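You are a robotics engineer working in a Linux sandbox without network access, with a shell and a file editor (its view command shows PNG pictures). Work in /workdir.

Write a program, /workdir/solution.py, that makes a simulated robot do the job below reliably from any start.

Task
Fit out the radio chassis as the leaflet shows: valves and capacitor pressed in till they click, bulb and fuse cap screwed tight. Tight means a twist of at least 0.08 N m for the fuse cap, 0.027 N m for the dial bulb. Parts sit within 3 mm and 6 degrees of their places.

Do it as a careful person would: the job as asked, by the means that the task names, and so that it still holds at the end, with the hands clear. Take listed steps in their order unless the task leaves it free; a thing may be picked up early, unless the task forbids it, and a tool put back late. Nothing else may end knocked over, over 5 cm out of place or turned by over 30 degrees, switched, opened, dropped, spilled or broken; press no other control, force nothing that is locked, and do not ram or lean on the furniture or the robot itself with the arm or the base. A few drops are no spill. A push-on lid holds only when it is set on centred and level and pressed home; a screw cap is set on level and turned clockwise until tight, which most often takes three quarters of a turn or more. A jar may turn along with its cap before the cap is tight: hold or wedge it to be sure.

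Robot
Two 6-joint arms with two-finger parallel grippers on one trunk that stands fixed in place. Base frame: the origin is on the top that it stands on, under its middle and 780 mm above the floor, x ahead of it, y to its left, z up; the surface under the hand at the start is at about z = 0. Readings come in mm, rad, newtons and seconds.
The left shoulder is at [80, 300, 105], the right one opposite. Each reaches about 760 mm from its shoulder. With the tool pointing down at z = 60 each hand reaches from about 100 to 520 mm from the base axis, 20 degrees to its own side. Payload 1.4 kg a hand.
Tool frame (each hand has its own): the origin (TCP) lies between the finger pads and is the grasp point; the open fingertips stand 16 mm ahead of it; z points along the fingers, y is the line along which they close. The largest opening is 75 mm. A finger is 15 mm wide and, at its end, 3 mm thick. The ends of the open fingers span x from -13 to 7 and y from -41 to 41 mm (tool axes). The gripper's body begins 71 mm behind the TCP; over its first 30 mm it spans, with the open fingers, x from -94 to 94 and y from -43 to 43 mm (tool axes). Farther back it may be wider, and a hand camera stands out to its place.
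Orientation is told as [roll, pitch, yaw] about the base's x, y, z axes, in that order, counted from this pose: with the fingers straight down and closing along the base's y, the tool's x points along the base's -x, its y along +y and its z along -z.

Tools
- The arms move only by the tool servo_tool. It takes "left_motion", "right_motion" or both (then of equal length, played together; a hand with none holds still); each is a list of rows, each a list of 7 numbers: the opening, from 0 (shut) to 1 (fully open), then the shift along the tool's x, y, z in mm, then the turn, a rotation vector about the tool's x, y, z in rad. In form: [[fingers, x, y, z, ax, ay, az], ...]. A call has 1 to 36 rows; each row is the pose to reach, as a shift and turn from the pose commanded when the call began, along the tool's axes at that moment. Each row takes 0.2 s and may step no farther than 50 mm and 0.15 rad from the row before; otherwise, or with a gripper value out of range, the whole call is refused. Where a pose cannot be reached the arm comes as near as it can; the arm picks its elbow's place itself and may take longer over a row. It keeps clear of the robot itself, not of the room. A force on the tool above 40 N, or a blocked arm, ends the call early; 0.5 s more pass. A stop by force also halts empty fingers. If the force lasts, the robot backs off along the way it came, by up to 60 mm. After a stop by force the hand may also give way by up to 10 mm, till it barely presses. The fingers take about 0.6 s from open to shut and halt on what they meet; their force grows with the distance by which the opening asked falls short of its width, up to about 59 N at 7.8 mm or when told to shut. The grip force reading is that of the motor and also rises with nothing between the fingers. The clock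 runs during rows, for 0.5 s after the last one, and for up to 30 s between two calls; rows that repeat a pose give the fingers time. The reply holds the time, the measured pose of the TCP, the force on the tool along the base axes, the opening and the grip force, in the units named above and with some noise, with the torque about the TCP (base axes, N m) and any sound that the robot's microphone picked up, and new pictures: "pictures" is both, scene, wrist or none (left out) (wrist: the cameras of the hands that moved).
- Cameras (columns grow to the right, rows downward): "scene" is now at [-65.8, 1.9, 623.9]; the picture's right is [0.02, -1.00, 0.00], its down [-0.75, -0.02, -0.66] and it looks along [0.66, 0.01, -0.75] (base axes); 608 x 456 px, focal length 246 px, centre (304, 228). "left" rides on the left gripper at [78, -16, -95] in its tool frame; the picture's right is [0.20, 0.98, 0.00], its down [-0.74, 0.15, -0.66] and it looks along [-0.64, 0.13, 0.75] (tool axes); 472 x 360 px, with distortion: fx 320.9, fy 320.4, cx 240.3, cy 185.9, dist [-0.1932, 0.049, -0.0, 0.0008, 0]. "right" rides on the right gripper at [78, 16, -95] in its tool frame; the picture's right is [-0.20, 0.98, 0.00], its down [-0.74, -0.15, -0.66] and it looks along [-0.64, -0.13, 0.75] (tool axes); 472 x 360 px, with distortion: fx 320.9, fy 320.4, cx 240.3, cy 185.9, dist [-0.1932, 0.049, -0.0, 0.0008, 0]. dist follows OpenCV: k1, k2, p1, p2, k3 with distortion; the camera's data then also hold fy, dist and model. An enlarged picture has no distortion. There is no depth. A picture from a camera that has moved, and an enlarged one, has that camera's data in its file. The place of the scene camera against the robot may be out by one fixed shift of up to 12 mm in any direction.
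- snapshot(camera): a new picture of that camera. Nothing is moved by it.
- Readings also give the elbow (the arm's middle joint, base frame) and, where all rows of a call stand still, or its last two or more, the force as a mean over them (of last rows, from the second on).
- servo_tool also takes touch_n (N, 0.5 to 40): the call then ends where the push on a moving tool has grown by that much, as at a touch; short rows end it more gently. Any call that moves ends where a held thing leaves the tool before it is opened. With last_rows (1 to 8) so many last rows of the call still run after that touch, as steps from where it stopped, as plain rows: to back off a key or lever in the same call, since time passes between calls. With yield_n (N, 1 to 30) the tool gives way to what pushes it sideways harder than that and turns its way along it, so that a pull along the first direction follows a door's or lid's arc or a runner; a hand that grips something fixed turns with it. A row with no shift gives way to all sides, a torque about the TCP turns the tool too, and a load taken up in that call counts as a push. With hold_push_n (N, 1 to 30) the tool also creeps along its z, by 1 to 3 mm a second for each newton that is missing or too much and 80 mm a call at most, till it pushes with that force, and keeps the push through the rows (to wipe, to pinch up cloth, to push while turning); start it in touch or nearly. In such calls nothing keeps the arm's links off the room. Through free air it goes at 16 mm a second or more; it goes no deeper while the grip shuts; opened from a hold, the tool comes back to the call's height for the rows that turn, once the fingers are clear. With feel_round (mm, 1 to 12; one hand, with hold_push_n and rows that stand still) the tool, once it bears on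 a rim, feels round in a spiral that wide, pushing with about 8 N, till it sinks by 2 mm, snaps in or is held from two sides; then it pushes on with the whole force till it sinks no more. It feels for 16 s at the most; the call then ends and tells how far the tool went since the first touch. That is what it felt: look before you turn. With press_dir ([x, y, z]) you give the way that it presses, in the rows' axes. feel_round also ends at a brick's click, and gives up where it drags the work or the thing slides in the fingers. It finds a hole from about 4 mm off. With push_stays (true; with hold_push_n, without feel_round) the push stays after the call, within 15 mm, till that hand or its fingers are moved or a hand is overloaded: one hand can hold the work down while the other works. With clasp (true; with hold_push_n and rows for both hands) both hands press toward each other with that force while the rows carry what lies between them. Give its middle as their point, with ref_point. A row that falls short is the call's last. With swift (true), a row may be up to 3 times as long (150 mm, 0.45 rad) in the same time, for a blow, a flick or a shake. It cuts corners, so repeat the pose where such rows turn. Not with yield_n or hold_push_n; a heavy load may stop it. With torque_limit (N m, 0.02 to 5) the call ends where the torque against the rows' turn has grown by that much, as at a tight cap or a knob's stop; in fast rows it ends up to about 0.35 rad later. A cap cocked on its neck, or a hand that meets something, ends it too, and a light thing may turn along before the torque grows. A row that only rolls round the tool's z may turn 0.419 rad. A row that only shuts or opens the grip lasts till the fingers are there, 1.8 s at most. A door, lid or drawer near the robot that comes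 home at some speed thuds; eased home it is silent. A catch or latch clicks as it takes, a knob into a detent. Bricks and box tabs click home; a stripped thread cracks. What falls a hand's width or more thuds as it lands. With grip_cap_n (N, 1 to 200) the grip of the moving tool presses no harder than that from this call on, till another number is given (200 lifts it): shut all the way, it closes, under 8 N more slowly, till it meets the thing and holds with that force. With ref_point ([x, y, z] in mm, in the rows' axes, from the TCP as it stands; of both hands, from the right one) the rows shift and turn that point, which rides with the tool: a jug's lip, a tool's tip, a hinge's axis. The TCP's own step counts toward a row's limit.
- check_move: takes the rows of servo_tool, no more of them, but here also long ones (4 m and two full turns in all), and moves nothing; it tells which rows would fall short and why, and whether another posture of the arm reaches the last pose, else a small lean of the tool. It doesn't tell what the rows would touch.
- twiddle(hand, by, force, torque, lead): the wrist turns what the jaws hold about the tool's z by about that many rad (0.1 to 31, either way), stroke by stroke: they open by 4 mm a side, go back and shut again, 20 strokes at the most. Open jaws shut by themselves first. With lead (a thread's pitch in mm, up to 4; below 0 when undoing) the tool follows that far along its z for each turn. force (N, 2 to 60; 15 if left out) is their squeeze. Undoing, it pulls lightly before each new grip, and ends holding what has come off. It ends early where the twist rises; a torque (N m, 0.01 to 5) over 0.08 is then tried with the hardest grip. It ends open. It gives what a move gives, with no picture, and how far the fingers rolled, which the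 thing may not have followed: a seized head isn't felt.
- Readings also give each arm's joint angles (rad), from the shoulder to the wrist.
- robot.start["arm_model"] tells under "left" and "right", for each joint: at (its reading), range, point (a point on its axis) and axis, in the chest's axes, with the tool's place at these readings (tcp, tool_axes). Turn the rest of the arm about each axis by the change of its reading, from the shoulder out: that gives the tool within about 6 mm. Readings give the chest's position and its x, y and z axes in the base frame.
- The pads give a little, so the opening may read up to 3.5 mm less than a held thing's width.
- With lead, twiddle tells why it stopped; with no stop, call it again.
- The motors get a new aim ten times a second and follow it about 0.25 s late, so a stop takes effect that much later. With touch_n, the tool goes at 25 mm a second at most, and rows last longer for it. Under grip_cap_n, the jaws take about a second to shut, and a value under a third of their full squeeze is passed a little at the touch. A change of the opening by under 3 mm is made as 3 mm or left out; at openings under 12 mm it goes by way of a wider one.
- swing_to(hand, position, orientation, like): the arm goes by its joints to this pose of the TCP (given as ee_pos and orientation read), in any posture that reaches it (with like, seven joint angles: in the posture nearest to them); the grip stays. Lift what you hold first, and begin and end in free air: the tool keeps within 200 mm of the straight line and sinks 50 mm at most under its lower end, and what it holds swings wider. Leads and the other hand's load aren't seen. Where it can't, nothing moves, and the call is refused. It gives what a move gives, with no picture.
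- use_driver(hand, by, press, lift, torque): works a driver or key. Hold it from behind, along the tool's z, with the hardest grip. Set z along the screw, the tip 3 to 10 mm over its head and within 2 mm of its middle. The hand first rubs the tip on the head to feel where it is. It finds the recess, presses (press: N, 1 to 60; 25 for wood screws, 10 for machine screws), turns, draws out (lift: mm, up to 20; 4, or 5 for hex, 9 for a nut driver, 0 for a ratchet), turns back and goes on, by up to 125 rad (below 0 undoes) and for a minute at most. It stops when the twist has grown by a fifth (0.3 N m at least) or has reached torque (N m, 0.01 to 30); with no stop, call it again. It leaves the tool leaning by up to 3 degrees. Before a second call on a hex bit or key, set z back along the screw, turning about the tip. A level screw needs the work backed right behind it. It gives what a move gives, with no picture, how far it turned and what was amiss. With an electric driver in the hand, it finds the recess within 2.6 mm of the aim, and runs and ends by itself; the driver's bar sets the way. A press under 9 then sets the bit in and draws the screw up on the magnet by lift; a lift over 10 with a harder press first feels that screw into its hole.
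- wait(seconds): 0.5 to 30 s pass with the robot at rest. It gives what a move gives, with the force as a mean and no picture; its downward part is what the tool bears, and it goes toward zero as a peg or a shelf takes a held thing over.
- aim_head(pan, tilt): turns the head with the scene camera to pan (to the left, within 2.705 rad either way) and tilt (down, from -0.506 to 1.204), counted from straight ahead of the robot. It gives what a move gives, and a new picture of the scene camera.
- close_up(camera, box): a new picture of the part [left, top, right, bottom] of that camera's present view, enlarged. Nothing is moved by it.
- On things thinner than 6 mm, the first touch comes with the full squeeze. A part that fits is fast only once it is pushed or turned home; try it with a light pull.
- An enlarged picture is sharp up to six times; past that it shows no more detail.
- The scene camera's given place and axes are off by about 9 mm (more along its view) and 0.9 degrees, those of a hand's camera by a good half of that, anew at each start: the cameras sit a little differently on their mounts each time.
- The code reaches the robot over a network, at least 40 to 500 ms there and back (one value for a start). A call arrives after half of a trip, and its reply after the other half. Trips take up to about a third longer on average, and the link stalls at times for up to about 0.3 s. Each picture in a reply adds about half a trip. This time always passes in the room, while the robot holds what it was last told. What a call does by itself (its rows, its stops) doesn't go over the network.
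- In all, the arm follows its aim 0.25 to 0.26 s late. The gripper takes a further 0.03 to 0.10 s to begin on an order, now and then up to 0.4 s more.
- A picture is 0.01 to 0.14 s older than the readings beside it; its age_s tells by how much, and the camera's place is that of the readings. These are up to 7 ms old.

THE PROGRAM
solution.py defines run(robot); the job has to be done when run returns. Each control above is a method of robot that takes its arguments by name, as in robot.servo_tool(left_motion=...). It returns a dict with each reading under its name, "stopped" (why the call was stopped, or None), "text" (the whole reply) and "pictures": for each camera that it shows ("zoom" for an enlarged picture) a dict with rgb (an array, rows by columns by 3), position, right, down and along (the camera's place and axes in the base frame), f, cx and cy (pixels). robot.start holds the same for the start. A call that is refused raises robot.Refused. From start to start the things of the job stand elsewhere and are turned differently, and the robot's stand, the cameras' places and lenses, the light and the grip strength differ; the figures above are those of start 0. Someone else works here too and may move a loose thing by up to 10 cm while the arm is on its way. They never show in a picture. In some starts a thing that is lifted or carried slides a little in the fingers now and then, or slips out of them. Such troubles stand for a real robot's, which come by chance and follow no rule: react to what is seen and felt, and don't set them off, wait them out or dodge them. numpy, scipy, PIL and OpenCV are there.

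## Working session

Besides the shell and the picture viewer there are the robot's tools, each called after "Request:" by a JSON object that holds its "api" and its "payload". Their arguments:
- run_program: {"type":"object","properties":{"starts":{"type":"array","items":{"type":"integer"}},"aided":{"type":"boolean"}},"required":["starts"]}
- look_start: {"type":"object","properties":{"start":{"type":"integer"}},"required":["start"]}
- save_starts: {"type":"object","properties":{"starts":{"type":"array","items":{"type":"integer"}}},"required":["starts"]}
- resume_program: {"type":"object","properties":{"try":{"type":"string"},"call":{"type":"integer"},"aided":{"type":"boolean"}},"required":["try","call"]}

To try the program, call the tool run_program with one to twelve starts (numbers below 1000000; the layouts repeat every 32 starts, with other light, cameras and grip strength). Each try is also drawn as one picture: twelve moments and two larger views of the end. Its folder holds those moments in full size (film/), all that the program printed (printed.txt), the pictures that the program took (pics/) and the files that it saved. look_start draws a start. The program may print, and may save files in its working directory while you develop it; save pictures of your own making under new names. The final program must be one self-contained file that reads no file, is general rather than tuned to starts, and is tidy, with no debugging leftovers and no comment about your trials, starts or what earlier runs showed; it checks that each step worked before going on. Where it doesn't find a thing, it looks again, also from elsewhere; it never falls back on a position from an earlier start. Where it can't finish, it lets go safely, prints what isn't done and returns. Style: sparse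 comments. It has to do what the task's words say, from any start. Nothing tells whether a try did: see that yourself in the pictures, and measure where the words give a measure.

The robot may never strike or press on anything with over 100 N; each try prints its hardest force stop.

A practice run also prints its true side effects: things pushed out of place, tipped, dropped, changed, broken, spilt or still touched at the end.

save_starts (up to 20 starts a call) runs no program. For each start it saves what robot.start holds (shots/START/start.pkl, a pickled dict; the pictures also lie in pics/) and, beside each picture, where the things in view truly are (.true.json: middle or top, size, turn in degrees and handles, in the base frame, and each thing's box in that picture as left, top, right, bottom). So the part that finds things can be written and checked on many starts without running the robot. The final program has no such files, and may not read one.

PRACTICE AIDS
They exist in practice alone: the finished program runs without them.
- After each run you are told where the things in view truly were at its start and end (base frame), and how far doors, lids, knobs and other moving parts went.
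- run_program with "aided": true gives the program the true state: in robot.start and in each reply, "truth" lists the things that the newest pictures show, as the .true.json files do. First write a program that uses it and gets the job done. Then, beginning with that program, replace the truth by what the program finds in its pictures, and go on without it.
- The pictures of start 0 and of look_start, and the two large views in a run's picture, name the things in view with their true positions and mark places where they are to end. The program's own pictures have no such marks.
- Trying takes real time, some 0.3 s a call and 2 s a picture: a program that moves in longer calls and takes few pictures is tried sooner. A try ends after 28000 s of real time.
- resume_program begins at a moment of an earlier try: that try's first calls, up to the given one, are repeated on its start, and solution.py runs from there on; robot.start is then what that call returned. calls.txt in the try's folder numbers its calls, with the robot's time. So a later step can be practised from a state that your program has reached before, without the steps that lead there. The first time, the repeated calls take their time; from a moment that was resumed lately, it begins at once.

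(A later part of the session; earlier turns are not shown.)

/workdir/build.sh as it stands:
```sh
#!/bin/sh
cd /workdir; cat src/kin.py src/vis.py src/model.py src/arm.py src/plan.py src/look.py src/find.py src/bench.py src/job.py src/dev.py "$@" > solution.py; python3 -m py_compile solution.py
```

```bash
cd /workdir && cat src/dev.py src/model.py src/look.py; cat n.sh
```

```text
import resource as _rs, pickle as _pk, time as _tm, os as _os, traceback as _tb
class Spy:
    """development only: logs every call"""
    def __init__(self, robot):
        self._r = robot; self.Refused = robot.Refused; self.start = robot.start
        self.log = [('start', {}, self._slim(robot.start), '')]; self.note = ''; self.extra = []
    def _slim(self, r):
        d = {k: v for k, v in r.items() if k != 'pictures'}
        d['pictures'] = {c: {k: v for k, v in p.items() if k != 'rgb'} for c, p in (r.get('pictures') or {}).items()}
        return d
    def __getattr__(self, name):
        f = getattr(self._r, name)
        def g(**kw):
            r = f(**kw)
            self.log.append((name, kw, self._slim(r), self.note))
            return r
        return g
    def save(self):
        _pk.dump(self.log, open('log.pkl', 'wb')); _pk.dump(self.extra, open('extra.pkl', 'wb'))
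TRUE_NAMES = {'dial bulb': BULB, 'fuse cartridge': FUSE, 'blue capacitor': CAPACITOR, **{k.name: k for k in KINDS}}
def _note(self, *words, arm=None, draw=None, keep=None):
    np.set_printoptions(precision=2, suppress=True, linewidth=250)
    n = len(self.robot.log) - 1; text = ' '.join(str(round(w, 2) if isinstance(w, float) else w) for w in words)
    if arm: text += ' | F %s M %s o %.1f g %.0f %s %s' % (arm.reading('contact_force'), arm.reading('torque'), arm.opening, arm.reading('gripper_force'), (arm.reply['stopped'] or '').split('; the commanded')[0][:120], ' '.join(l for l in arm.reply['text'].splitlines() if l.startswith('heard')))
    open('notes.txt', 'a').write('%d %s\n' % (n, text))
    if keep is not None: self.robot.extra.append((n, words[0], keep))
    if draw:
        v, kind, T = draw; im = np.clip(v.rgb, 0, 255).astype(np.uint8).copy(); P, _ = kind.contour(apply(inv(T), v.T[:3, 3]), 2)
        self.robot.extra.append((n, words[0], dict(view=v.T, kind=kind.name, T=T, tool=getattr(v, 'tool', None), parts=[(p.kind.name, p.T) for p in self.parts])))
        for u in v.project(apply(T, P)): cv2.circle(im, tuple(np.round(u).astype(int).tolist()), 0, (0, 255, 0), -1)
        cv2.imwrite('d%04d_%s.jpg' % (n, words[0].replace(' ', '_')), im[..., ::-1])
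Bench.note = _note
def _true(self, seat):
    """truth of the part at this seat, from the newest reply that lists it (aided runs only)"""
    if not hasattr(self, '_cy') and self.robot.start.get('truth'): self._cy = [o['centre'][1] for o in self.robot.start['truth'] if o['name'] == 'radio chassis'][0]
    for l in self.robot.log[::-1][:2]:
        t = l[2].get('truth')
        if t:
            if not hasattr(self, '_cy'): self._cy = [o['centre'][1] for o in self.robot.start['truth'] if o['name'] == 'radio chassis'][0]
            if not l[2].get('pictures'): continue
            c = seat.T[:3, 3] + [390.3, self._cy, seat.kind.length / 2]
            return 'true ' + ' '.join('%s %s %s' % ((np.array(o['centre']) - c).round(1), o['yaw'], o.get('tilt')) for o in t if TRUE_NAMES.get(o['name']) is seat.kind and np.hypot(*(o['centre'] - c)[:2]) < 30)
    return ''
Bench.true = _true
_advance = Job.advance
def _limited(self, seat):
    seat.n = getattr(seat, 'n', 0) + 1; seat.n0 = getattr(seat, 'n0', len(self.robot.log))
    if len(self.robot.log) - seat.n0 > int(open('/workdir/tmp/calls').read()): raise _Enough('calls')
    if _tm.time() - Job.t0 > float(open('/workdir/tmp/limit').read()): raise _Enough('time')
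    self.true(seat); _save(self, 'advance'); self.robot.save()
    return _advance(self, seat)
class _Enough(Exception): pass
Job.advance = _limited
def _save(job, tag):
    parts = job.parts + [a.load for a in job.arms if a.load and a.load not in job.parts]
    st = dict(parts=[dict(vars(p), kind=p.kind.name) for p in parts], clutter=[vars(c) for c in job.clutter], cy=getattr(job, '_cy', None),
              job={k: v for k, v in vars(job).items() if k not in ('robot', 'arms', 'parts', 'clutter', 'seats', 'setbacks')},
              arms=[dict({k: v for k, v in vars(a).items() if k != 'robot'}, load=parts.index(a.load) if a.load else None, reply=job.robot._slim(a.reply)) for a in job.arms])
    st['job']['head'] = dict(job.head, rgb=np.zeros(job.head['rgb'].shape[:2] + (0,)))
    for c in st['clutter']: c['field'] = c['field'].astype(np.float16).astype(np.float32)
    import gzip; _os.makedirs('states', exist_ok=True)
    _pk.dump(st, gzip.open('states/%04d_%s.pkl' % (len(job.robot.log) - 1, tag), 'wb', 1))
def _restore(robot, path):
    import gzip; st = _pk.load(gzip.open(path, 'rb')); job = Job.__new__(Job); vars(job).update(st['job']); job.robot = robot
    job.seats = [Seat(*step) for step in STEPS]; job.setbacks = (Trouble, robot.Refused, np.linalg.LinAlgError)
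    def make(cls, d): o = cls.__new__(cls); vars(o).update(d); return o
    job.parts = [make(Part, {'home': bool(d['socket']), **d, 'kind': TRUE_NAMES[d['kind']]}) for d in st['parts']]
    job.clutter = [make(Clutter, d) for d in st['clutter']]
    job.arms = [make(Arm, dict({'barred': [], 'clicked': False, **d}, robot=robot, load=None if d['load'] is None else job.parts[d['load']])) for d in st['arms']]
    return job
_insert = Job.insert
def _saving_insert(self, arm, seat):
    _save(self, 'insert'); return _insert(self, arm, seat)
Job.insert = _saving_insert
EXPERIMENT = None
def run(robot):
    robot = Spy(robot); t0 = _tm.time(); resume = open('/workdir/tmp/resume').read().split(); Job.t0 = t0
    try:
        if resume:
            job = _restore(robot, '/workdir/runs/' + resume[0])
            if EXPERIMENT: return EXPERIMENT(job, *resume[1:])
        else:
            job = Job(robot); job.set_up()
        start = _os.getcwd().split('start')[-1].split('_')[0]; plan = dict(l.split(':') for l in open('/workdir/tmp/steps').read().split())
        if start in plan: job.seats = [job.seats[int(k)] for k in plan[start].split(',')]
        try: job.fit_out()
        except (Trouble, _Enough) as e: job.note('FAILED', e); print('FAILED', e)
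        job.stand_down()
        job.note('END', 't %.0f real %.0f cpu %.0f' % (max(a.reply['time_s'] for a in job.arms), _tm.time() - t0, _tm.process_time()), 'MB', _rs.getrusage(0).ru_maxrss // 1024)
        for seat in job.undone(): print('not done', seat.kind.name, seat.name)
    except SystemExit: pass
    except Exception: open('notes.txt', 'a').write(_tb.format_exc()); print(_tb.format_exc()[-600:])
    finally: robot.save()


# ---------------------------------------------------------------- the kit, in the chassis frame (mm)

PLATE = 56.8
BOARD = 9.0
# x, y, outer radius, inner radius, height
TUBES = {
    'bulb': (-7.55, -146.0, 7.45, 5.0, 9.6),
    'fuse': (45.7, -135.95, 10.0, 6.4, 19.7),
    'large valve': (40.65, 43.25, 20.3, 16.75, 8.5),
    'capacitor': (40.65, -18.2, 18.85, 15.15, 8.5),
    'red valve': (40.65, -77.6, 17.35, 13.65, 8.5),
    'left': (-39.8, 125.8, 14.8, 11.25, 8.5),
    'middle': (-39.8, 13.05, 14.8, 11.25, 8.5),
    'right': (-39.8, -99.7, 14.8, 11.25, 8.5),
}
FRAMES = {'silver coil': (-39.8, 69.4, 15.5, 13.4, 8.45), 'copper coil': (-39.8, -43.3, 15.5, 13.4, 8.45)}
SOCKETS = {**TUBES, **FRAMES}
BODY = ([-80, -162, BOARD], [80, 162, PLATE])
CORE = ([23.2, 88.85, PLATE], [58.4, 153.7, PLATE + 51.5])
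WINDING = ([11, 100, PLATE + 6], [71, 143, PLATE + 46])
KNOBS = [([-94, y - 12, 25], [-80, y + 12, 52]) for y in (-135, 135)]
CHASSIS = [Block(corners(*box)) for box in [BODY, CORE, WINDING] + KNOBS]
BOARD_BOX = ([-115, -375, 0], [115, 375, BOARD])
HOLDERS = [(-75, -215, 12.5, 8), (-75, -277, 12, 8)]
LEAFLET, LEAFLET_POSE = ([0, -212, 0], [60, 212, 330]), shift([117, 0, 0]) @ about(1, 0.63)
FURNITURE = [(block, np.eye(4)) for block in CHASSIS] + [(Block(corners(*LEAFLET)), LEAFLET_POSE)]
BULK = [box_solid(*box) for box in [BODY, CORE, WINDING] + KNOBS] + [box_solid(*LEAFLET, LEAFLET_POSE)]
FIXTURES = BULK + [Solid(shift([x, y, BOARD]), [r, h]) for x, y, r, h in HOLDERS]
FIXTURES += [Solid(shift([x, y, PLATE]), [r] * (1 + (name in FRAMES)) + [h]) for name, (x, y, r, _, h) in SOCKETS.items()]
COLLARS = [(Block(np.vstack([circle(r, z, 4)[0] for z in (0, h)])), shift([x, y, PLATE])) for x, y, r, _, h in TUBES.values()]
COLLARS += [(Block(corners([-r, -r, 0], [r, r, h])), shift([x, y, PLATE])) for x, y, r, _, h in FRAMES.values()]
COLLARS += [(Block(np.vstack([circle(r, z, 4)[0] for z in (0, h)])), shift([x, y, BOARD])) for x, y, r, h in HOLDERS]
PLATE_SPOTS = [(-55, -138), (-38, -138), (-60, -14), (-60, 41), (-60, -72), (-60, 98), (0, -110)]
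FLOORS = [box_solid(*BOARD_BOX), box_solid([-900, -900, -80], [900, 900, 0])]


def chassis_edges(eye, step):
    lines = []
    for x, y, outer, inner, h in TUBES.values():
        lines += [circle(r, PLATE + h, step, (x, y))[:2] for r in (outer, inner)]
        P, tangent, out = circle(outer, PLATE, step, (x, y))
        near = out @ (eye - [x, y, 0]) > outer
        lines.append((P[near], tangent[near]))
        P, tangent, _ = circle(inner, PLATE, step, (x, y))
        mouth = P + (eye - P) * h / max(eye[2] - PLATE, 1)
        clear = np.hypot(mouth[:, 0] - x, mouth[:, 1] - y) < inner - 0.5
        lines.append((P[clear], tangent[clear]))
    for x, y, outer, inner, h in FRAMES.values():
        lines += box_edges([x - outer, y - outer, PLATE], [x + outer, y + outer, PLATE + h], eye, step)
        rim = corners([x - inner, y - inner, PLATE + h], [x + inner, y + inner, PLATE + h])[[0, 2, 6, 4, 0]]
        lines += [segment(a, b, step) for a, b in zip(rim, rim[1:])]
    rim = corners([-79.2, -162, PLATE], [79.2, 162, PLATE])[[0, 2, 6, 4, 0]]
    lines += [segment(a, b, 2 * step) for a, b in zip(rim, rim[1:])]
    lines += [circle(2.2, PLATE + 1.1, step, (-73.2, y))[:2] for y in np.linspace(-154, 154, 6)]
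    lines += box_edges(*CORE, eye, 1.5 * step)
    P, tangent = joined(lines)
    seen = ~(CHASSIS[1].hides(P, eye, -1) | CHASSIS[2].hides(P, eye, 1))
    return P[seen], tangent[seen]


def landmarks(eye, step):
    P, tangent = joined(box_edges(*BOARD_BOX, eye, 3 * step) + [circle(r, BOARD + h, step, (x, y))[:2] for x, y, r, h in HOLDERS])
    seen = ~hidden(P, eye, FURNITURE)
    return joined([(P[seen], tangent[seen]), chassis_edges(eye, step)])


# ranges of brightness, warmth and redness against the board
COLOURS = {
    'dark': [(-9, -0.45), (-0.45, 0.1), (-0.1, 0.2)],
    'grey': [(-0.9, 0.35), (-0.5, -0.14), (-0.08, 0.15)],
    'metal': [(-0.4, 9), (-0.55, -0.14), (-0.1, 0.15)],
    'amber': [(-0.8, 9), (0.1, 1.2), (-0.9, -0.22)],
    'red': [(-9, 9), (0, 1.5), (0.4, 2)],
    'blue': [(-9, 9), (-1.5, -0.5), (-0.05, 0.4)],
    'copper': [(-9, 9), (0.52, 2), (-0.35, 0.35)],
}


class Kind:
    """A kind of part: its outline as (height, radius), the circles that show on it, where to grip it, and its colours upward."""

    def __init__(self, name, outline, marks, grips, zones, core=None, square=False, rise=35, squeeze=200):
        self.name, self.outline, self.marks, self.grips, self.square = name, outline, marks, grips, square
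        self.borders, self.colours = zones[1::2], np.array([list(COLOURS).index(colour) for colour in zones[::2]])
        self.length, self.radius = outline[-1][0], max(r for _, r in outline)
        self.rise, self.squeeze = rise, squeeze
        self.usual = 0.67 if core else 0.73 if 'metal' == zones[-1] else 0.77  # how well it matches a picture
        self.core = []
        if core:
            low, high, disc, stem, dome = core
            self.core = [(low, 0), (low, disc), (low + 0.6, disc), (low + 0.6, stem),
                         (high - 0.6, stem), (high - 0.6, disc), (high, disc), (high, 0)]
            self.opaque = np.array(self.core + outline[2:4] + [(z, stem) for z in np.linspace(low, high, 8)] + [dome]).T
        r = self.radius
        self.box = ([-r, -r, 0], [r, r, self.length])
        rings = [circle(r, z, r / 2)[0] for z, r in outline if r > 0]
        self.block = Block(corners(*self.box) if square else np.vstack(rings))
        self.middle = shift([0, 0, self.length / 2])

    def width(self, height):
        return 2 * np.interp(height + np.arange(-8, 9), *np.array(self.outline).T).max()

    def contour(self, eye, step):
        if self.square:
            dot = [circle(3.9, self.length + 0.5, step)[:2]] if eye[2] > self.length + 10 else []
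            return joined(box_edges(*self.box, eye, step, 1.0, step >= 2) + dot)
        lines = lathe_edges(self.outline, self.marks, eye, step)
        if not self.core:
            return joined(lines)
        P, tangent = joined(lines + lathe_edges(self.core, [self.core[2][0], self.core[5][0]], eye, step))
        z, r = self.opaque
        share = (z - P[:, 2:]) / (eye[2] - P[:, 2:] + 1e-9)
        passing = np.hypot(*(P[:, k:k + 1] + share * (eye[k] - P[:, k:k + 1]) for k in (0, 1)))
        seen = ~((share > 0) & (share < 1) & (passing < r - 0.3)).any(1)
        return P[seen], tangent[seen]

    def frame(self, T, border):
        return apply(T, corners(np.subtract(self.box[0], border), np.add(self.box[1], border)))

    def solid(self, T):
        return Solid(T @ self.middle, [self.radius] * (1 + self.square) + [self.length / 2])

    def balls(self):
        radius = self.radius * (1.3 if self.square else 1.05)
        heights = np.linspace(0.7 * radius, self.length - 0.7 * radius, 5)
        return np.c_[heights[:, None] * UP, np.full(5, radius)]


SMALL = Kind('small valve', [(0, 0), (0, 9.8), (1.4, 10.7), (20, 10.7), (20.1, 10.55), (53, 10.5), (59.1, 8), (62, 2.3), (62, 0)],
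             [20], [42, 34], ['dark', 20, 'grey'], core=(23.4, 45.6, 8.1, 5.4, (53.5, 9.6)))
LARGE = Kind('large valve', [(0, 0), (0, 15.6), (1.2, 16.4), (19.6, 16.4), (19.7, 14.5), (23.9, 15.15), (54.7, 19.5),
                             (74.1, 14.05), (83.8, 13.5), (91, 4.05), (91, 0)], [19.6], [54], ['dark', 20, 'grey'],
             core=(23.1, 74.3, 12.4, 8.1, (80, 12.9)))
RED = Kind('red valve', [(0, 0), (0, 13.15), (19.6, 13.15), (25.1, 13.45), (47.1, 15.8), (67.4, 11.55), (79, 4), (79, 0)],
           [0, 19.6, 79], [47], ['dark', 20, 'red'])
CAPACITOR = Kind('capacitor', [(0, 0), (0, 13.85), (1.7, 14.85), (49.6, 15), (55.9, 15.05), (66.6, 14.6), (68, 12.2), (68, 0)],
                 [49.6, 55.9, 68], [48, 38], ['blue', 50, 'metal', 56, 'blue'])
BULB = Kind('bulb', [(0, 0), (0, 3.7), (1.4, 4.7), (11.8, 4.9), (16.9, 7.8), (28.5, 7.7), (31.7, 5.7), (34, 3.8), (34, 0)],
            [11.8], [24], ['amber'], squeeze=25)
FUSE = Kind('fuse', [(0, 0), (0, 6.35), (6.6, 6.45), (29, 6.45), (36, 6.35), (36, 0)], [0, 6.6, 29, 36], [30], ['metal'])
CAP = Kind('fuse cap', [(0, 0), (0, 10.4), (0, 13.35), (30, 13.35), (30, 0)], [0, 30], [20], ['dark'])
CAN = Kind('screening can', [(0, 0), (0, 16.75), (12.3, 16.85), (54.4, 16.85), (67.7, 16.7), (70, 15.05), (70, 4.85), (70, 0)],
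           [0, 12.3, 54.4, 67.7, 70], [48, 38], ['dark', 0, 'metal'], rise=72)
COPPER, SILVER = (Kind(name, [(0, 0), (0, 13), (56, 13), (56, 0)], [], [44, 36], [colour], square=True)
                  for name, colour in [('copper coil', 'copper'), ('silver coil', 'metal')])
KINDS = [BULB, FUSE, CAP, LARGE, CAPACITOR, RED, SMALL, CAN, COPPER, SILVER]
KIT = KINDS + [SMALL, CAN] * 2

# ---------------------------------------------------------------- the hand, in the tool frame

FULL = 75.0
TIP = 16.8
FINGER_OUTLINE = np.array([[-39, 1.4, -23.5], [-5, -0.2, 14.9], [6.5, 0.3, 17], [7.65, 2.6, 16.5], [8, 7.4, -11], [8.1, 23.8, -50.5]])
FINGER = [Block([[-5, 0, 15], [6.5, 0, 17], [7.6, 2.6, 16.5], [-5, 2.6, 15], [8, 0.5, -11], [8, 7.4, -11], [-28, 1, -11], [-28, 6, -11]]),
          Block([[8, 0.5, -11], [8, 7.4, -11], [-28, 1, -11], [-28, 6, -11], [9, 2, -60], [9, 25, -60], [8.1, 24, -50],
                 [-80, 2, -60], [-80, 25, -60]])]
PALM = Block(corners([-94, -45, -101], [12, 45, -60]))


def finger_edges(opening):
    def contour(eye, step):
        sides = [(FINGER_OUTLINE + [0, opening / 2, 0]) * [1, s, 1] for s in (1, -1)]
        return joined([segment(a, b, step) for side in sides for a, b in zip(side, side[1:])])
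    return contour


def finger_balls():
    balls = []
    for z in (TIP - 0.5, 12, 7, 1, -5, -11, -19, -28, -38, -48, -58):
        back = max(-5.5 - 1.2 * (TIP - z), -86)
        thick = np.interp(-z, [-TIP, 11, 50], [2.6, 7.4, 24])
        margin = np.interp(-z, [-TIP, 0, 50], [0.5, 1.0, 4.0])
        for x in np.linspace(back, 7.6, 3 + int((7.6 - back) / (9 if z > -12 else 22))):
            balls += [[x, 0.5 + margin, z, margin], [x, thick, z, margin]]
    return np.array(balls)


FINGER_BALLS = finger_balls()
PALM_BALLS = np.array([[x, y, -80, 18] for x in (-80, -42, -4) for y in (-34, 0, 34)] + [[-44, 0, z, 40] for z in (-115, -150)])
CAMERA_BALLS = np.array([[15, -8, -125, 16], [48, -13, -119, 16], [86, -18, -107, 25]])
# the wrist and its motor, in the frame of the wrist's yaw joint
WRIST_BALLS = np.array([[0, 0, 0, 44]] + [[x, y, z, 26] for x in (-73, -45) for y in (-12, 12) for z in (-26, 10)])


def hand_balls(opening, side):
    """Groups of balls (x, y, z, radius) that cover the hand."""
    fingers = np.vstack([(FINGER_BALLS + [0, opening / 2, 0, 0]) * [1, s, 1, 1] for s in (1, -1)])
    ends = fingers[:, 2] > -20
    return [fingers[ends], fingers[~ends], np.vstack([PALM_BALLS, CAMERA_BALLS * [1, side, 1, 1]])]


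def hand_covers(T, opening):
    return [(block, T @ np.diag([1, s, 1, 1]) @ shift([0, opening / 2, 0])) for block in FINGER for s in (1, -1)] + [(PALM, T)]


# ---------------------------------------------------------------- fitting what is known to pictures

def visible(view, contour, T, bodies=()):
    """The contour without what the hands and these bodies hide."""
    def rest(eye, step):
        P, tangent = contour(eye, step)
        keep = ~hidden(apply(T, P), view.T[:3, 3], list(view.covers) + list(bodies), 0.5)
        return P[keep], tangent[keep]
    return rest


def share_seen(kind, T, view, bodies):
    eye = apply(inv(T), view.T[:3, 3])
    return len(visible(view, kind.contour, T, bodies)(eye, 2.0)[0]) / len(kind.contour(eye, 2.0)[0])


def seek_chassis(view):
    """Tries places of the chassis all over the table, and sets the view's place by the best."""
    spots = np.array([[x, y, 0] for x in np.arange(320.0, 461, 5) for y in np.arange(-170.0, 171, 5)])
    P, tangent = chassis_edges(view.T[:3, 3] - spots.mean(0), 12)
    best = (-np.inf, np.eye(4))
    for turn in about(2, np.arange(-0.3, 0.31, 0.03)):
        uv, ahead = (view.project(apply(turn, points) + spots[:, None]) for points in (P, P + 0.1 * tangent))
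        score = view.edge_support(uv, ahead - uv, 2).mean(1)
        if score.max() > best[0]:
            best = (score.max(), shift(spots[score.argmax()]) @ turn)
    view.T, view.covers = inv(best[1]) @ view.T, []


def turn_onto_chassis(view, span):
    """Turns the view to where the chassis' edges fit best."""
    P, tangent = chassis_edges(view.T[:3, 3], 6)
    P, tangent = apply(inv(view.T), P), tangent @ view.T[:3, :3]
    keep = view.shows(view.pixels(P), -30) & (P[:, 2] > 20)
    P, tangent = P[keep], tangent[keep]
    angles, rolls = np.arange(-span, span + 1e-6, 0.013), round(span / 0.06)
    best = (-np.inf, np.eye(3))
    for roll in np.arange(-rolls, rolls + 1) * 0.035:
        for pitch in angles:
            turns = Rot.from_rotvec([[pitch, yaw, roll] for yaw in angles]).as_matrix()
            uv, ahead = view.pixels(P @ turns), view.pixels((P + 0.1 * tangent) @ turns)
            score = ((view.edge_support(uv, ahead - uv, 2) - 0.4) * view.shows(uv)).sum(1)
            if score.max() > best[0]:
                best = (score.max(), turns[score.argmax()])
    view.T = view.T @ pose(best[1], [0, 0, 0])


def locate(views, widths, spread, bodies=(), marks=chassis_edges):
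    """Sets the place of views from one camera by the chassis in them."""
    T = views[0].T
    fit = Fit([(view, visible(view, marks, np.eye(4), bodies)) for view in views],
              lambda x: [inv(T @ shifted(x))] * len(views), lambda x: x / np.repeat(spread, 3), np.zeros(6), widths, 3.0)
    for view in views:
        view.T = T @ shifted(fit.x)
    return fit


def displaced(kind, T, x, frame):
    """The part's pose after shifts and turns about its middle, along the frame's axes."""
    middle = T @ kind.middle
    poses = shift(middle[:3, 3] + x[..., :3] @ frame.T)
    poses[..., :3, :3] = rot(x[..., 3:] @ frame.T) @ middle[:3, :3]
    return poses @ inv(kind.middle)


def fit_part(kind, T, views, spread, widths, bodies=(), frame=np.eye(3)):
    """Fits the part near the pose T; spread holds the likely shifts and turns along the frame's axes."""
    backs, axis = np.array([inv(view.T) for view in views]), T[:3, 2] @ frame
    fit = Fit([(view, visible(view, kind.contour, T, bodies)) for view in views], lambda x: backs @ displaced(kind, T, x, frame),
              lambda x: np.r_[x / spread, 0 if kind.square else 1e3 * x[3:] @ axis], np.zeros(6), widths, 1.5)
    fit.T = displaced(kind, T, fit.x, frame)
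    fit.evidence = fit.count * (fit.score - 0.5)
    return fit


def refind(kind, T, view, spread, stray, bodies=(), frame=np.eye(3)):
    """Like fit_part, but also tries whether the part has strayed farther."""
    P, tangent = visible(view, kind.contour, T, bodies)(apply(inv(T), view.T[:3, 3]), 2.0)
    x = np.random.default_rng(0).normal(size=(600, 6)) * stray * np.linspace(0.1, 1.2, 600)[:, None]
    poses = np.array([aligned(kind, S, T) if not kind.square else S for S in displaced(kind, T, x, frame)])
    uv, ahead = view.project(apply(poses, P)), view.project(apply(poses, P + 0.1 * tangent))
    reach = max(2, 1.2 * view.f / np.linalg.norm((T @ kind.middle - view.T)[:3, 3]))
    support = (view.edge_support(uv, ahead - uv, reach) * view.shows(uv)).sum(1)
    near, *others = (fit_part(kind, S, [view], spread, [2, 1.5, 1, 0.5], bodies, frame) for S in [T, *poses[np.argsort(-support)[:3]]])
    far = max(others, key=lambda fit: fit.score)
    return far if far.score > near.score + 0.05 else near
#!/bin/sh
# n.sh run pattern : notes of a run
grep -E "${2:-.}" runs/$1/notes.txt | sed -e 's/stopped in row //' -e 's/ (right hand)//' -e 's/ (left hand)//' -e 's/  */ /g' | cut -c1-${W:-230}
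```

```bash
cd /workdir && : > tmp/steps && : > tmp/resume && echo 7000 > tmp/limit && ./build.sh && wc -l solution.py && df -h /workdir | tail -1 && free -m
```

```text
2142 solution.py
/dev/vda        252G  5.1G   77G   7% /
               total        used        free      shared  buff/cache   available
Mem:            3984         356        3680          13         142        3628
Swap:              0           0           0
```

Request:
{"api": "run_program", "payload": {"starts": [32,34,35,36,42,43,45,46], "aided": true}}

```text
start 32: the program ran to its end; ended at 1879 s after 1030 calls; force stops 0; side effects: none; picture: runs/022_start32/film.png
truly, at the start (base frame, mm): radio chassis middle [384.0, 20.0, 59.0], turned -90.0 degrees; screening can middle [390.0, 235.0, 44.0], turned -90.0 degrees; screening can middle [236.0, 249.0, 16.0], turned -88.0 degrees; screening can middle [359.0, -183.0, 44.0], turned -180.0 degrees; copper coil middle [283.0, -234.0, 37.0], turned -113.0 degrees; fuse cartridge middle [276.0, -110.0, 27.0], turned -15.0 degrees; small valve middle [259.0, 99.0, 11.0], turned 172.0 degrees; small valve middle [469.0, 380.0, 20.0], turned -137.0 degrees; small valve middle [496.0, 314.0, 20.0], turned 17.0 degrees; large valve middle [465.0, 235.0, 55.0], turned -90.0 degrees; red valve middle [465.0, -195.0, 49.0], turned -90.0 degrees; blue capacitor middle [397.0, -426.0, 15.0], turned 45.0 degrees; fuse cap middle [375.0, -305.0, 24.0], turned 109.0 degrees; dial bulb middle [416.0, -210.0, 17.0], turned 121.0 degrees; rechargeable battery middle [300.0, -440.0, 25.0], turned -71.0 degrees; number wheel middle [505.0, -470.0, 52.0], turned to 0.0 degrees (shut 0.0, open 270.0)
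truly, at the end (base frame, mm): radio chassis middle [384.0, 20.0, 59.0], turned -90.0 degrees; screening can middle [351.0, 145.0, 92.0], turned -114.0 degrees; screening can middle [351.0, -79.0, 92.0], turned -44.0 degrees; screening can middle [351.0, 33.0, 92.0], turned -132.0 degrees; silver coil middle [351.0, 88.0, 85.0], turned 0.0 degrees; copper coil middle [351.0, -23.0, 85.0], turned 0.0 degrees; small valve middle [351.0, 145.0, 88.0], turned 65.0 degrees; small valve middle [351.0, 33.0, 88.0], turned -9.0 degrees; large valve middle [431.0, 63.0, 103.0], turned -114.0 degrees; red valve middle [431.0, -57.0, 97.0], turned -85.0 degrees; blue capacitor middle [431.0, 2.0, 91.0], turned -35.0 degrees; fuse cap middle [436.0, -115.0, 84.0], turned 142.0 degrees; dial bulb middle [383.0, -125.0, 74.0], turned 131.0 degrees; rechargeable battery middle [300.0, -440.0, 25.0], turned -71.0 degrees; battery middle [240.0, -440.0, 25.0], turned -48.0 degrees; rechargeable battery middle [300.0, -485.0, 25.0], turned -180.0 degrees
truly, parts that move: number wheel turns from 0 (shut) to 270 (open) degrees: 0 at the start, 0 to 0 on the way, 0 at the end; coin counter switch slides from 0 (shut) to 25 (open) mm: 0 at the start, 0 to 0 on the way, 0 at the end
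Setback with the screening can: the screening can does not go into its socket

start 34: the program ran to its end; ended at 1728 s after 819 calls; force stops 0; side effects: none; picture: runs/022_start34/film.png
truly, at the start (base frame, mm): radio chassis middle [384.0, -80.0, 59.0], turned -90.0 degrees; screening can middle [390.0, 135.0, 44.0], turned -90.0 degrees; screening can middle [455.0, 330.0, 17.0], turned -1.0 degrees; screening can middle [362.0, -298.0, 44.0], turned -42.0 degrees; silver coil middle [402.0, 236.0, 37.0], turned -13.0 degrees; copper coil middle [528.0, -440.0, 28.0], turned 177.0 degrees; fuse cartridge middle [315.0, -295.0, 27.0], turned -90.0 degrees; small valve middle [220.0, 62.0, 11.0], turned -20.0 degrees; small valve middle [327.0, 328.0, 11.0], turned -172.0 degrees; small valve middle [368.0, 332.0, 11.0], turned 76.0 degrees; large valve middle [465.0, 135.0, 55.0], turned -90.0 degrees; red valve middle [452.0, -291.0, 25.0], turned -39.0 degrees; blue capacitor middle [477.0, -430.0, 24.0], turned 148.0 degrees; fuse cap middle [351.0, -453.0, 24.0], turned 106.0 degrees; radio board middle [390.0, -80.0, 9.0], turned -90.0 degrees; rechargeable battery middle [300.0, -540.0, 25.0], turned -71.0 degrees
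truly, at the end (base frame, mm): radio chassis middle [384.0, -80.0, 59.0], turned -90.0 degrees; screening can middle [351.0, 45.0, 92.0], turned -119.0 degrees; screening can middle [351.0, -178.0, 92.0], turned 94.0 degrees; screening can middle [352.0, -67.0, 92.0], turned 3.0 degrees; silver coil middle [403.0, 236.0, 37.0], turned -13.0 degrees; copper coil middle [351.0, -123.0, 85.0], turned -90.0 degrees; small valve middle [351.0, -179.0, 88.0], turned 15.0 degrees; small valve middle [351.0, -67.0, 88.0], turned 23.0 degrees; large valve middle [431.0, -37.0, 103.0], turned -118.0 degrees; red valve middle [431.0, -157.0, 97.0], turned -21.0 degrees; blue capacitor middle [431.0, -98.0, 91.0], turned 6.0 degrees; fuse cap middle [436.0, -215.0, 84.0], turned 150.0 degrees; dial bulb middle [383.0, -225.0, 74.0], turned 147.0 degrees; rechargeable battery middle [300.0, -540.0, 25.0], turned -71.0 degrees; battery middle [240.0, -540.0, 25.0], turned -48.0 degrees; rechargeable battery middle [300.0, -585.0, 25.0], turned -180.0 degrees
truly, parts that move: number wheel turns from 0 (shut) to 270 (open) degrees: 0 at the start, 0 to 0 on the way, 0 at the end; coin counter switch slides from 0 (shut) to 25 (open) mm: 0 at the start, 0 to 0 on the way, 0 at the end
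FAILED calls
not done bulb bulb
not done silver coil silver coil

start 35: the program ran to its end; ended at 1671 s after 873 calls; force stops 0; side effects: none; picture: runs/022_start35/film.png
truly, at the start (base frame, mm): radio chassis middle [384.0, 20.0, 59.0], turned -90.0 degrees; screening can middle [390.0, 235.0, 44.0], turned -90.0 degrees; screening can middle [368.0, -199.0, 44.0], turned 169.0 degrees; silver coil middle [405.0, 357.0, 37.0], turned 137.0 degrees; copper coil middle [422.0, -288.0, 37.0], turned -19.0 degrees; fuse cartridge middle [276.0, -166.0, 27.0], turned -63.0 degrees; small valve middle [254.0, 193.0, 16.0], turned -139.0 degrees; small valve middle [574.0, 262.0, 11.0], turned -28.0 degrees; small valve middle [448.0, 319.0, 20.0], turned 10.0 degrees; large valve middle [465.0, 235.0, 55.0], turned -90.0 degrees; red valve middle [451.0, -177.0, 24.0], turned 100.0 degrees; blue capacitor middle [425.0, -344.0, 24.0], turned -149.0 degrees; fuse cap middle [352.0, -309.0, 24.0], turned -168.0 degrees; dial bulb middle [504.0, -310.0, 17.0], turned 61.0 degrees; rechargeable battery middle [300.0, -440.0, 25.0], turned -71.0 degrees; number wheel middle [505.0, -470.0, 52.0], turned to 0.0 degrees (shut 0.0, open 270.0)
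truly, at the end (base frame, mm): radio chassis middle [384.0, 20.0, 59.0], turned -90.0 degrees; screening can middle [351.0, 145.0, 92.0], turned -117.0 degrees; screening can middle [351.0, 32.0, 92.0], turned -99.0 degrees; screening can middle [350.0, -79.0, 92.0], turned 172.0 degrees; silver coil middle [351.0, 89.0, 85.0], turned 0.0 degrees; copper coil middle [351.0, -23.0, 85.0], turned 90.0 degrees; small valve middle [350.0, -79.0, 88.0], turned -43.0 degrees; small valve middle [350.0, 33.0, 88.0], turned 138.0 degrees; large valve middle [430.0, 63.0, 103.0], turned -113.0 degrees; red valve middle [430.0, -57.0, 97.0], turned -72.0 degrees; blue capacitor middle [430.0, 2.0, 91.0], turned -108.0 degrees; fuse cap middle [435.0, -115.0, 84.0], turned -142.0 degrees; dial bulb middle [382.0, -125.0, 74.0], turned 132.0 degrees; rechargeable battery middle [300.0, -440.0, 25.0], turned -71.0 degrees; battery middle [240.0, -440.0, 25.0], turned -48.0 degrees; rechargeable battery middle [300.0, -485.0, 25.0], turned -180.0 degrees
truly, parts that move: number wheel turns from 0 (shut) to 270 (open) degrees: 0 at the start, 0 to 0 on the way, 0 at the end; coin counter switch slides from 0 (shut) to 25 (open) mm: 0 at the start, 0 to 0 on the way, 0 at the end

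start 36: the program ran to its end; ended at 1497 s after 875 calls; force stops 0; side effects: none; picture: runs/022_start36/film.png
truly, at the start (base frame, mm): radio chassis middle [384.0, -80.0, 59.0], turned -90.0 degrees; screening can middle [390.0, 135.0, 44.0], turned -90.0 degrees; screening can middle [426.0, 291.0, 44.0], turned -146.0 degrees; screening can middle [360.0, -290.0, 44.0], turned 10.0 degrees; silver coil middle [372.0, 324.0, 28.0], turned 115.0 degrees; copper coil middle [218.0, -377.0, 28.0], turned -49.0 degrees; fuse cartridge middle [297.0, -289.0, 27.0], turned 116.0 degrees; small valve middle [253.0, 115.0, 15.0], turned -172.0 degrees; small valve middle [257.0, 252.0, 16.0], turned 142.0 degrees; small valve middle [281.0, 344.0, 11.0], turned -180.0 degrees; large valve middle [463.0, 115.0, 28.0], turned -77.0 degrees; red valve middle [465.0, -295.0, 49.0], turned -90.0 degrees; blue capacitor middle [475.0, -376.0, 24.0], turned 134.0 degrees; radio board middle [390.0, -80.0, 9.0], turned -90.0 degrees; rechargeable battery middle [300.0, -540.0, 25.0], turned -71.0 degrees; radio leaflet middle [605.0, -80.0, 133.0], turned -90.0 degrees
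truly, at the end (base frame, mm): radio chassis middle [383.0, -80.0, 59.0], turned -90.0 degrees; screening can middle [350.0, -179.0, 92.0], turned -111.0 degrees; screening can middle [351.0, 45.0, 92.0], turned 165.0 degrees; screening can middle [349.0, -67.0, 92.0], turned 55.0 degrees; silver coil middle [350.0, -11.0, 85.0], turned 0.0 degrees; copper coil middle [350.0, -123.0, 85.0], turned 1.0 degrees; large valve middle [430.0, -37.0, 103.0], turned -13.0 degrees; red valve middle [430.0, -157.0, 97.0], turned -81.0 degrees; blue capacitor middle [430.0, -98.0, 91.0], turned -8.0 degrees; fuse cap middle [435.0, -215.0, 84.0], turned 104.0 degrees; dial bulb middle [381.0, -225.0, 74.0], turned 176.0 degrees; rechargeable battery middle [300.0, -540.0, 25.0], turned -71.0 degrees; battery middle [240.0, -540.0, 25.0], turned -48.0 degrees; rechargeable battery middle [300.0, -585.0, 25.0], turned -180.0 degrees; battery middle [240.0, -585.0, 25.0], turned 161.0 degrees; battery middle [300.0, -630.0, 25.0], turned -157.0 degrees
truly, parts that move: number wheel turns from 0 (shut) to 270 (open) degrees: 0 at the start, 0 to 0 on the way, 0 at the end; coin counter switch slides from 0 (shut) to 25 (open) mm: 0 at the start, 0 to 0 on the way, 0 at the end

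start 42: the program ran to its end; ended at 2014 s after 1112 calls; force stops 0; side effects: none; picture: runs/022_start42/film.png
truly, at the start (base frame, mm): radio chassis middle [384.0, -80.0, 59.0], turned -90.0 degrees; screening can middle [390.0, 135.0, 44.0], turned -90.0 degrees; screening can middle [365.0, 379.0, 35.0], turned -99.0 degrees; screening can middle [352.0, -278.0, 44.0], turned 149.0 degrees; silver coil middle [440.0, 313.0, 28.0], turned 0.0 degrees; copper coil middle [286.0, -353.0, 37.0], turned -163.0 degrees; fuse cartridge middle [308.0, -270.0, 27.0], turned -72.0 degrees; small valve middle [311.0, 113.0, 20.0], turned -48.0 degrees; small valve middle [479.0, 283.0, 20.0], turned 75.0 degrees; small valve middle [455.0, 242.0, 20.0], turned -16.0 degrees; large valve middle [465.0, 135.0, 55.0], turned -90.0 degrees; red valve middle [460.0, -277.0, 24.0], turned 93.0 degrees; blue capacitor middle [399.0, -448.0, 24.0], turned 47.0 degrees; dial bulb middle [437.0, -405.0, 17.0], turned 96.0 degrees; radio board middle [390.0, -80.0, 9.0], turned -90.0 degrees; radio leaflet middle [605.0, -80.0, 133.0], turned -90.0 degrees
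truly, at the end (base frame, mm): radio chassis middle [384.0, -80.0, 59.0], turned -90.0 degrees; screening can middle [350.0, -178.0, 92.0], turned -115.0 degrees; screening can middle [350.0, 45.0, 92.0], turned -154.0 degrees; screening can middle [351.0, -67.0, 92.0], turned 113.0 degrees; silver coil middle [440.0, 313.0, 28.0], turned 0.0 degrees; copper coil middle [350.0, -122.0, 85.0], turned -90.0 degrees; small valve middle [350.0, -67.0, 88.0], turned -138.0 degrees; small valve middle [351.0, 45.0, 88.0], turned 47.0 degrees; large valve middle [430.0, -37.0, 103.0], turned -116.0 degrees; red valve middle [430.0, -157.0, 97.0], turned -90.0 degrees; blue capacitor middle [430.0, -98.0, 91.0], turned -29.0 degrees; fuse cap middle [435.0, -215.0, 84.0], turned 2.0 degrees; dial bulb middle [381.0, -225.0, 74.0], turned 98.0 degrees; rechargeable battery middle [300.0, -540.0, 25.0], turned -71.0 degrees; battery middle [240.0, -540.0, 25.0], turned -48.0 degrees; rechargeable battery middle [300.0, -585.0, 25.0], turned -180.0 degrees
truly, parts that move: number wheel turns from 0 (shut) to 270 (open) degrees: 0 at the start, 0 to 0 on the way, 0 at the end; coin counter switch slides from 0 (shut) to 25 (open) mm: 0 at the start, 0 to 0 on the way, 0 at the end
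Setback with the silver coil: the silver coil cannot be got at
Setback with the silver coil: the silver coil cannot be got at
Setback with the silver coil: the silver coil cannot be got at
Setback with the silver coil: the silver coil cannot be got at
Setback with the silver coil: the silver coil cannot be got at
Setback with the silver coil: the silver coil cannot be got at
Setback with the silver coil: the silver coil cannot be got at
Setback with the silver coil: the silver coil cannot be got at
FAILED the silver coil does not get home
not done silver coil silver coil

start 43: the program ran to its end; ended at 711 s after 360 calls; force stops 0; side effects: none; picture: runs/022_start43/film.png
truly, at the start (base frame, mm): radio chassis middle [384.0, -80.0, 59.0], turned -90.0 degrees; screening can middle [402.0, 124.0, 44.0], turned 84.0 degrees; screening can middle [541.0, 217.0, 16.0], turned 88.0 degrees; screening can middle [370.0, -296.0, 44.0], turned -140.0 degrees; silver coil middle [271.0, 386.0, 28.0], turned 153.0 degrees; fuse cartridge middle [315.0, -295.0, 27.0], turned -90.0 degrees; small valve middle [207.0, 96.0, 11.0], turned 15.0 degrees; small valve middle [293.0, 365.0, 11.0], turned 133.0 degrees; small valve middle [262.0, 231.0, 16.0], turned 162.0 degrees; large valve middle [465.0, 135.0, 55.0], turned -90.0 degrees; red valve middle [465.0, -295.0, 49.0], turned -90.0 degrees; blue capacitor middle [432.0, -376.0, 24.0], turned 21.0 degrees; fuse cap middle [342.0, -485.0, 13.0], turned -172.0 degrees; dial bulb middle [242.0, -397.0, 8.0], turned 126.0 degrees; radio board middle [390.0, -80.0, 9.0], turned -90.0 degrees; radio leaflet middle [605.0, -80.0, 133.0], turned -90.0 degrees
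truly, at the end (base frame, mm): radio chassis middle [384.0, -80.0, 59.0], turned -90.0 degrees; screening can middle [402.0, 124.0, 44.0], turned 84.0 degrees; screening can middle [541.0, 217.0, 16.0], turned 88.0 degrees; screening can middle [371.0, -296.0, 44.0], turned -140.0 degrees; silver coil middle [271.0, 386.0, 28.0], turned 153.0 degrees; copper coil middle [226.0, -486.0, 13.0], turned -155.0 degrees; fuse cartridge middle [436.0, -214.0, 75.0], turned -149.0 degrees; small valve middle [207.0, 96.0, 11.0], turned 15.0 degrees; small valve middle [293.0, 365.0, 11.0], turned 133.0 degrees; small valve middle [263.0, 230.0, 16.0], turned 174.0 degrees; large valve middle [465.0, 135.0, 55.0], turned -90.0 degrees; red valve middle [466.0, -295.0, 49.0], turned -90.0 degrees; blue capacitor middle [434.0, -375.0, 24.0], turned 22.0 degrees; fuse cap middle [495.0, -213.0, 22.0], turned 89.0 degrees; dial bulb middle [383.0, -225.0, 74.0], turned 170.0 degrees; rechargeable battery middle [300.0, -540.0, 25.0], turned -71.0 degrees
truly, parts that move: number wheel turns from 0 (shut) to 270 (open) degrees: 0 at the start, 0 to 0 on the way, 0 at the end; coin counter switch slides from 0 (shut) to 25 (open) mm: 0 at the start, 0 to 0 on the way, 0 at the end
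Setback with the fuse cap: no place to set the fuse cap down
Setback with the fuse cap: no place to set the fuse cap down
Setback with the fuse cap: no place to set the fuse cap down
Setback with the fuse cap: no place to set the fuse cap down
Setback with the fuse cap: no place to set the fuse cap down
FAILED the fuse cap does not get home
Setback in standing down: no place to set the fuse cap down
not done fuse cap fuse
not done large valve large valve
not done capacitor capacitor
not done red valve red valve
not done small valve left
not done small valve middle
not done small valve right
not done screening can left
not done screening can middle
not done screening can right
not done copper coil copper coil
not done silver coil silver coil

start 45: the program ran to its end; ended at 1760 s after 914 calls; force stops 0; side effects: none; picture: runs/022_start45/film.png
truly, at the start (base frame, mm): radio chassis middle [384.0, 70.0, 59.0], turned -90.0 degrees; screening can middle [390.0, 271.0, 44.0], turned 106.0 degrees; screening can middle [379.0, 366.0, 44.0], turned 179.0 degrees; screening can middle [390.0, -145.0, 44.0], turned -90.0 degrees; silver coil middle [557.0, 388.0, 13.0], turned 97.0 degrees; copper coil middle [221.0, -154.0, 13.0], turned 54.0 degrees; fuse cartridge middle [322.0, -124.0, 27.0], turned -39.0 degrees; small valve middle [258.0, 182.0, 16.0], turned 151.0 degrees; small valve middle [249.0, 339.0, 15.0], turned 142.0 degrees; large valve middle [465.0, 285.0, 55.0], turned -90.0 degrees; red valve middle [465.0, -145.0, 49.0], turned -90.0 degrees; blue capacitor middle [427.0, -319.0, 21.0], turned -126.0 degrees; fuse cap middle [333.0, -334.0, 15.0], turned -166.0 degrees; dial bulb middle [274.0, -231.0, 17.0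], turned -79.0 degrees; rechargeable battery middle [300.0, -390.0, 25.0], turned -71.0 degrees; number wheel middle [505.0, -420.0, 52.0], turned to 0.0 degrees (shut 0.0, open 270.0)
truly, at the end (base frame, mm): radio chassis middle [384.0, 70.0, 59.0], turned -90.0 degrees; screening can middle [351.0, -30.0, 92.0], turned 96.0 degrees; screening can middle [351.0, 195.0, 92.0], turned 152.0 degrees; screening can middle [350.0, 84.0, 92.0], turned -53.0 degrees; silver coil middle [351.0, 139.0, 85.0], turned -91.0 degrees; copper coil middle [350.0, 27.0, 85.0], turned 90.0 degrees; large valve middle [431.0, 113.0, 103.0], turned -117.0 degrees; red valve middle [430.0, -7.0, 97.0], turned -97.0 degrees; blue capacitor middle [430.0, 52.0, 91.0], turned -30.0 degrees; fuse cap middle [435.0, -65.0, 84.0], turned -131.0 degrees; dial bulb middle [382.0, -75.0, 74.0], turned 151.0 degrees; battery middle [240.0, -390.0, 25.0], turned -48.0 degrees; rechargeable battery middle [300.0, -390.0, 25.0], turned -71.0 degrees; battery middle [240.0, -435.0, 25.0], turned 161.0 degrees; rechargeable battery middle [300.0, -435.0, 25.0], turned -180.0 degrees; battery middle [300.0, -480.0, 25.0], turned -157.0 degrees
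truly, parts that move: number wheel turns from 0 (shut) to 270 (open) degrees: 0 at the start, 0 to 0 on the way, 0 at the end; coin counter switch slides from 0 (shut) to 25 (open) mm: 0 at the start, 0 to 0 on the way, 0 at the end; embosser lever turns from 0 (shut) to 35 (open) degrees: -0 at the start, -0 to -0 on the way, -0 at the end
Setback with the small valve: no small valve was found

start 46: the program ran to its end; ended at 1772 s after 871 calls; force stops 0; side effects: none; picture: runs/022_start46/film.png
truly, at the start (base frame, mm): radio chassis middle [384.0, -80.0, 59.0], turned -90.0 degrees; screening can middle [390.0, 135.0, 44.0], turned -90.0 degrees; screening can middle [252.0, 178.0, 35.0], turned -22.0 degrees; screening can middle [390.0, -295.0, 44.0], turned -90.0 degrees; silver coil middle [551.0, 287.0, 13.0], turned -78.0 degrees; copper coil middle [504.0, -383.0, 37.0], turned -5.0 degrees; fuse cartridge middle [315.0, -295.0, 27.0], turned -90.0 degrees; small valve middle [258.0, 39.0, 16.0], turned -148.0 degrees; small valve middle [318.0, 373.0, 11.0], turned 93.0 degrees; small valve middle [319.0, 182.0, 20.0], turned 116.0 degrees; large valve middle [465.0, 135.0, 55.0], turned -90.0 degrees; red valve middle [465.0, -295.0, 49.0], turned -90.0 degrees; blue capacitor middle [235.0, -472.0, 15.0], turned 10.0 degrees; fuse cap middle [387.0, -434.0, 24.0], turned 150.0 degrees; radio board middle [390.0, -80.0, 9.0], turned -90.0 degrees; rechargeable battery middle [300.0, -540.0, 25.0], turned -71.0 degrees
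truly, at the end (base frame, mm): radio chassis middle [384.0, -80.0, 59.0], turned -90.0 degrees; screening can middle [352.0, -179.0, 92.0], turned -121.0 degrees; screening can middle [351.0, 45.0, 92.0], turned -35.0 degrees; screening can middle [351.0, -67.0, 92.0], turned -43.0 degrees; silver coil middle [351.0, -11.0, 85.0], turned 0.0 degrees; copper coil middle [351.0, -123.0, 85.0], turned 90.0 degrees; small valve middle [351.0, 45.0, 88.0], turned 170.0 degrees; large valve middle [431.0, -37.0, 103.0], turned -112.0 degrees; red valve middle [431.0, -157.0, 97.0], turned -72.0 degrees; blue capacitor middle [431.0, -98.0, 91.0], turned -46.0 degrees; fuse cap middle [436.0, -215.0, 84.0], turned -176.0 degrees; dial bulb middle [383.0, -225.0, 74.0], turned 167.0 degrees; rechargeable battery middle [300.0, -540.0, 25.0], turned -71.0 degrees; battery middle [240.0, -540.0, 25.0], turned -48.0 degrees; rechargeable battery middle [300.0, -585.0, 25.0], turned -180.0 degrees; battery middle [240.0, -585.0, 25.0], turned 161.0 degrees
truly, parts that move: number wheel turns from 0 (shut) to 270 (open) degrees: 0 at the start, 0 to 0 on the way, 0 at the end; coin counter switch slides from 0 (shut) to 25 (open) mm: 0 at the start, 0 to 0 on the way, 0 at the end
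```

```bash
cd /workdir && for s in 32 34 35 36 42 43 45 46; do echo "== $s"; W=200 ./n.sh 022_start$s 'TROUBLE|FAILED|END|NOT HOME|changed|missed|Trace|Error' | head -20; grep -c "heard: snap" runs/022_start$s/printed.txt; done; ls runs/022_start32 | head -30
```

```text
== 32
761 TROUBLE the screening can does not go into its socket
1030 END t 1878 real 3745 cpu 324 MB 319
0
== 34
819 FAILED calls
819 END t 1726 real 3515 cpu 279 MB 308
0
== 35
873 END t 1669 real 3415 cpu 287 MB 304
0
== 36
875 END t 1496 real 3349 cpu 292 MB 315
0
== 42
822 TROUBLE the silver coil cannot be got at
864 TROUBLE the silver coil cannot be got at
905 TROUBLE the silver coil cannot be got at
947 TROUBLE the silver coil cannot be got at
988 TROUBLE the silver coil cannot be got at
1029 TROUBLE the silver coil cannot be got at
1071 TROUBLE the silver coil cannot be got at
1112 TROUBLE the silver coil cannot be got at
1112 FAILED the silver coil does not get home
1112 END t 2008 real 3791 cpu 363 MB 316
0
== 43
310 NOT HOME
347 TROUBLE no place to set the fuse cap down
348 TROUBLE no place to set the fuse cap down
349 TROUBLE no place to set the fuse cap down
350 TROUBLE no place to set the fuse cap down
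351 TROUBLE no place to set the fuse cap down
351 FAILED the fuse cap does not get home
360 END t 711 real 1753 cpu 196 MB 301
0
== 45
605 TROUBLE no small valve was found
914 END t 1758 real 3525 cpu 311 MB 319
0
== 46
871 END t 1770 real 3600 cpu 277 MB 301
0
calls.txt
d0088_confirm.jpg
d0093_hold.jpg
d0095_hold.jpg
d0102_confirm.jpg
d0107_hold.jpg
d0109_hold.jpg
d0118_confirm.jpg
d0123_hold.jpg
d0126_hold.jpg
d0134_confirm.jpg
d0139_hold.jpg
d0141_hold.jpg
d0143_hold.jpg
d0146_hold.jpg
d0152_hold.jpg
d0157_EXAMINE.jpg
d0229_EXAMINE.jpg
d0235_confirm.jpg
d0240_hold.jpg
d0242_hold.jpg
d0244_hold.jpg
d0247_hold.jpg
d0253_hold.jpg
d0260_EXAMINE.jpg
d0266_confirm.jpg
d0271_hold.jpg
d0273_hold.jpg
d0275_hold.jpg
d0279_hold.jpg
```

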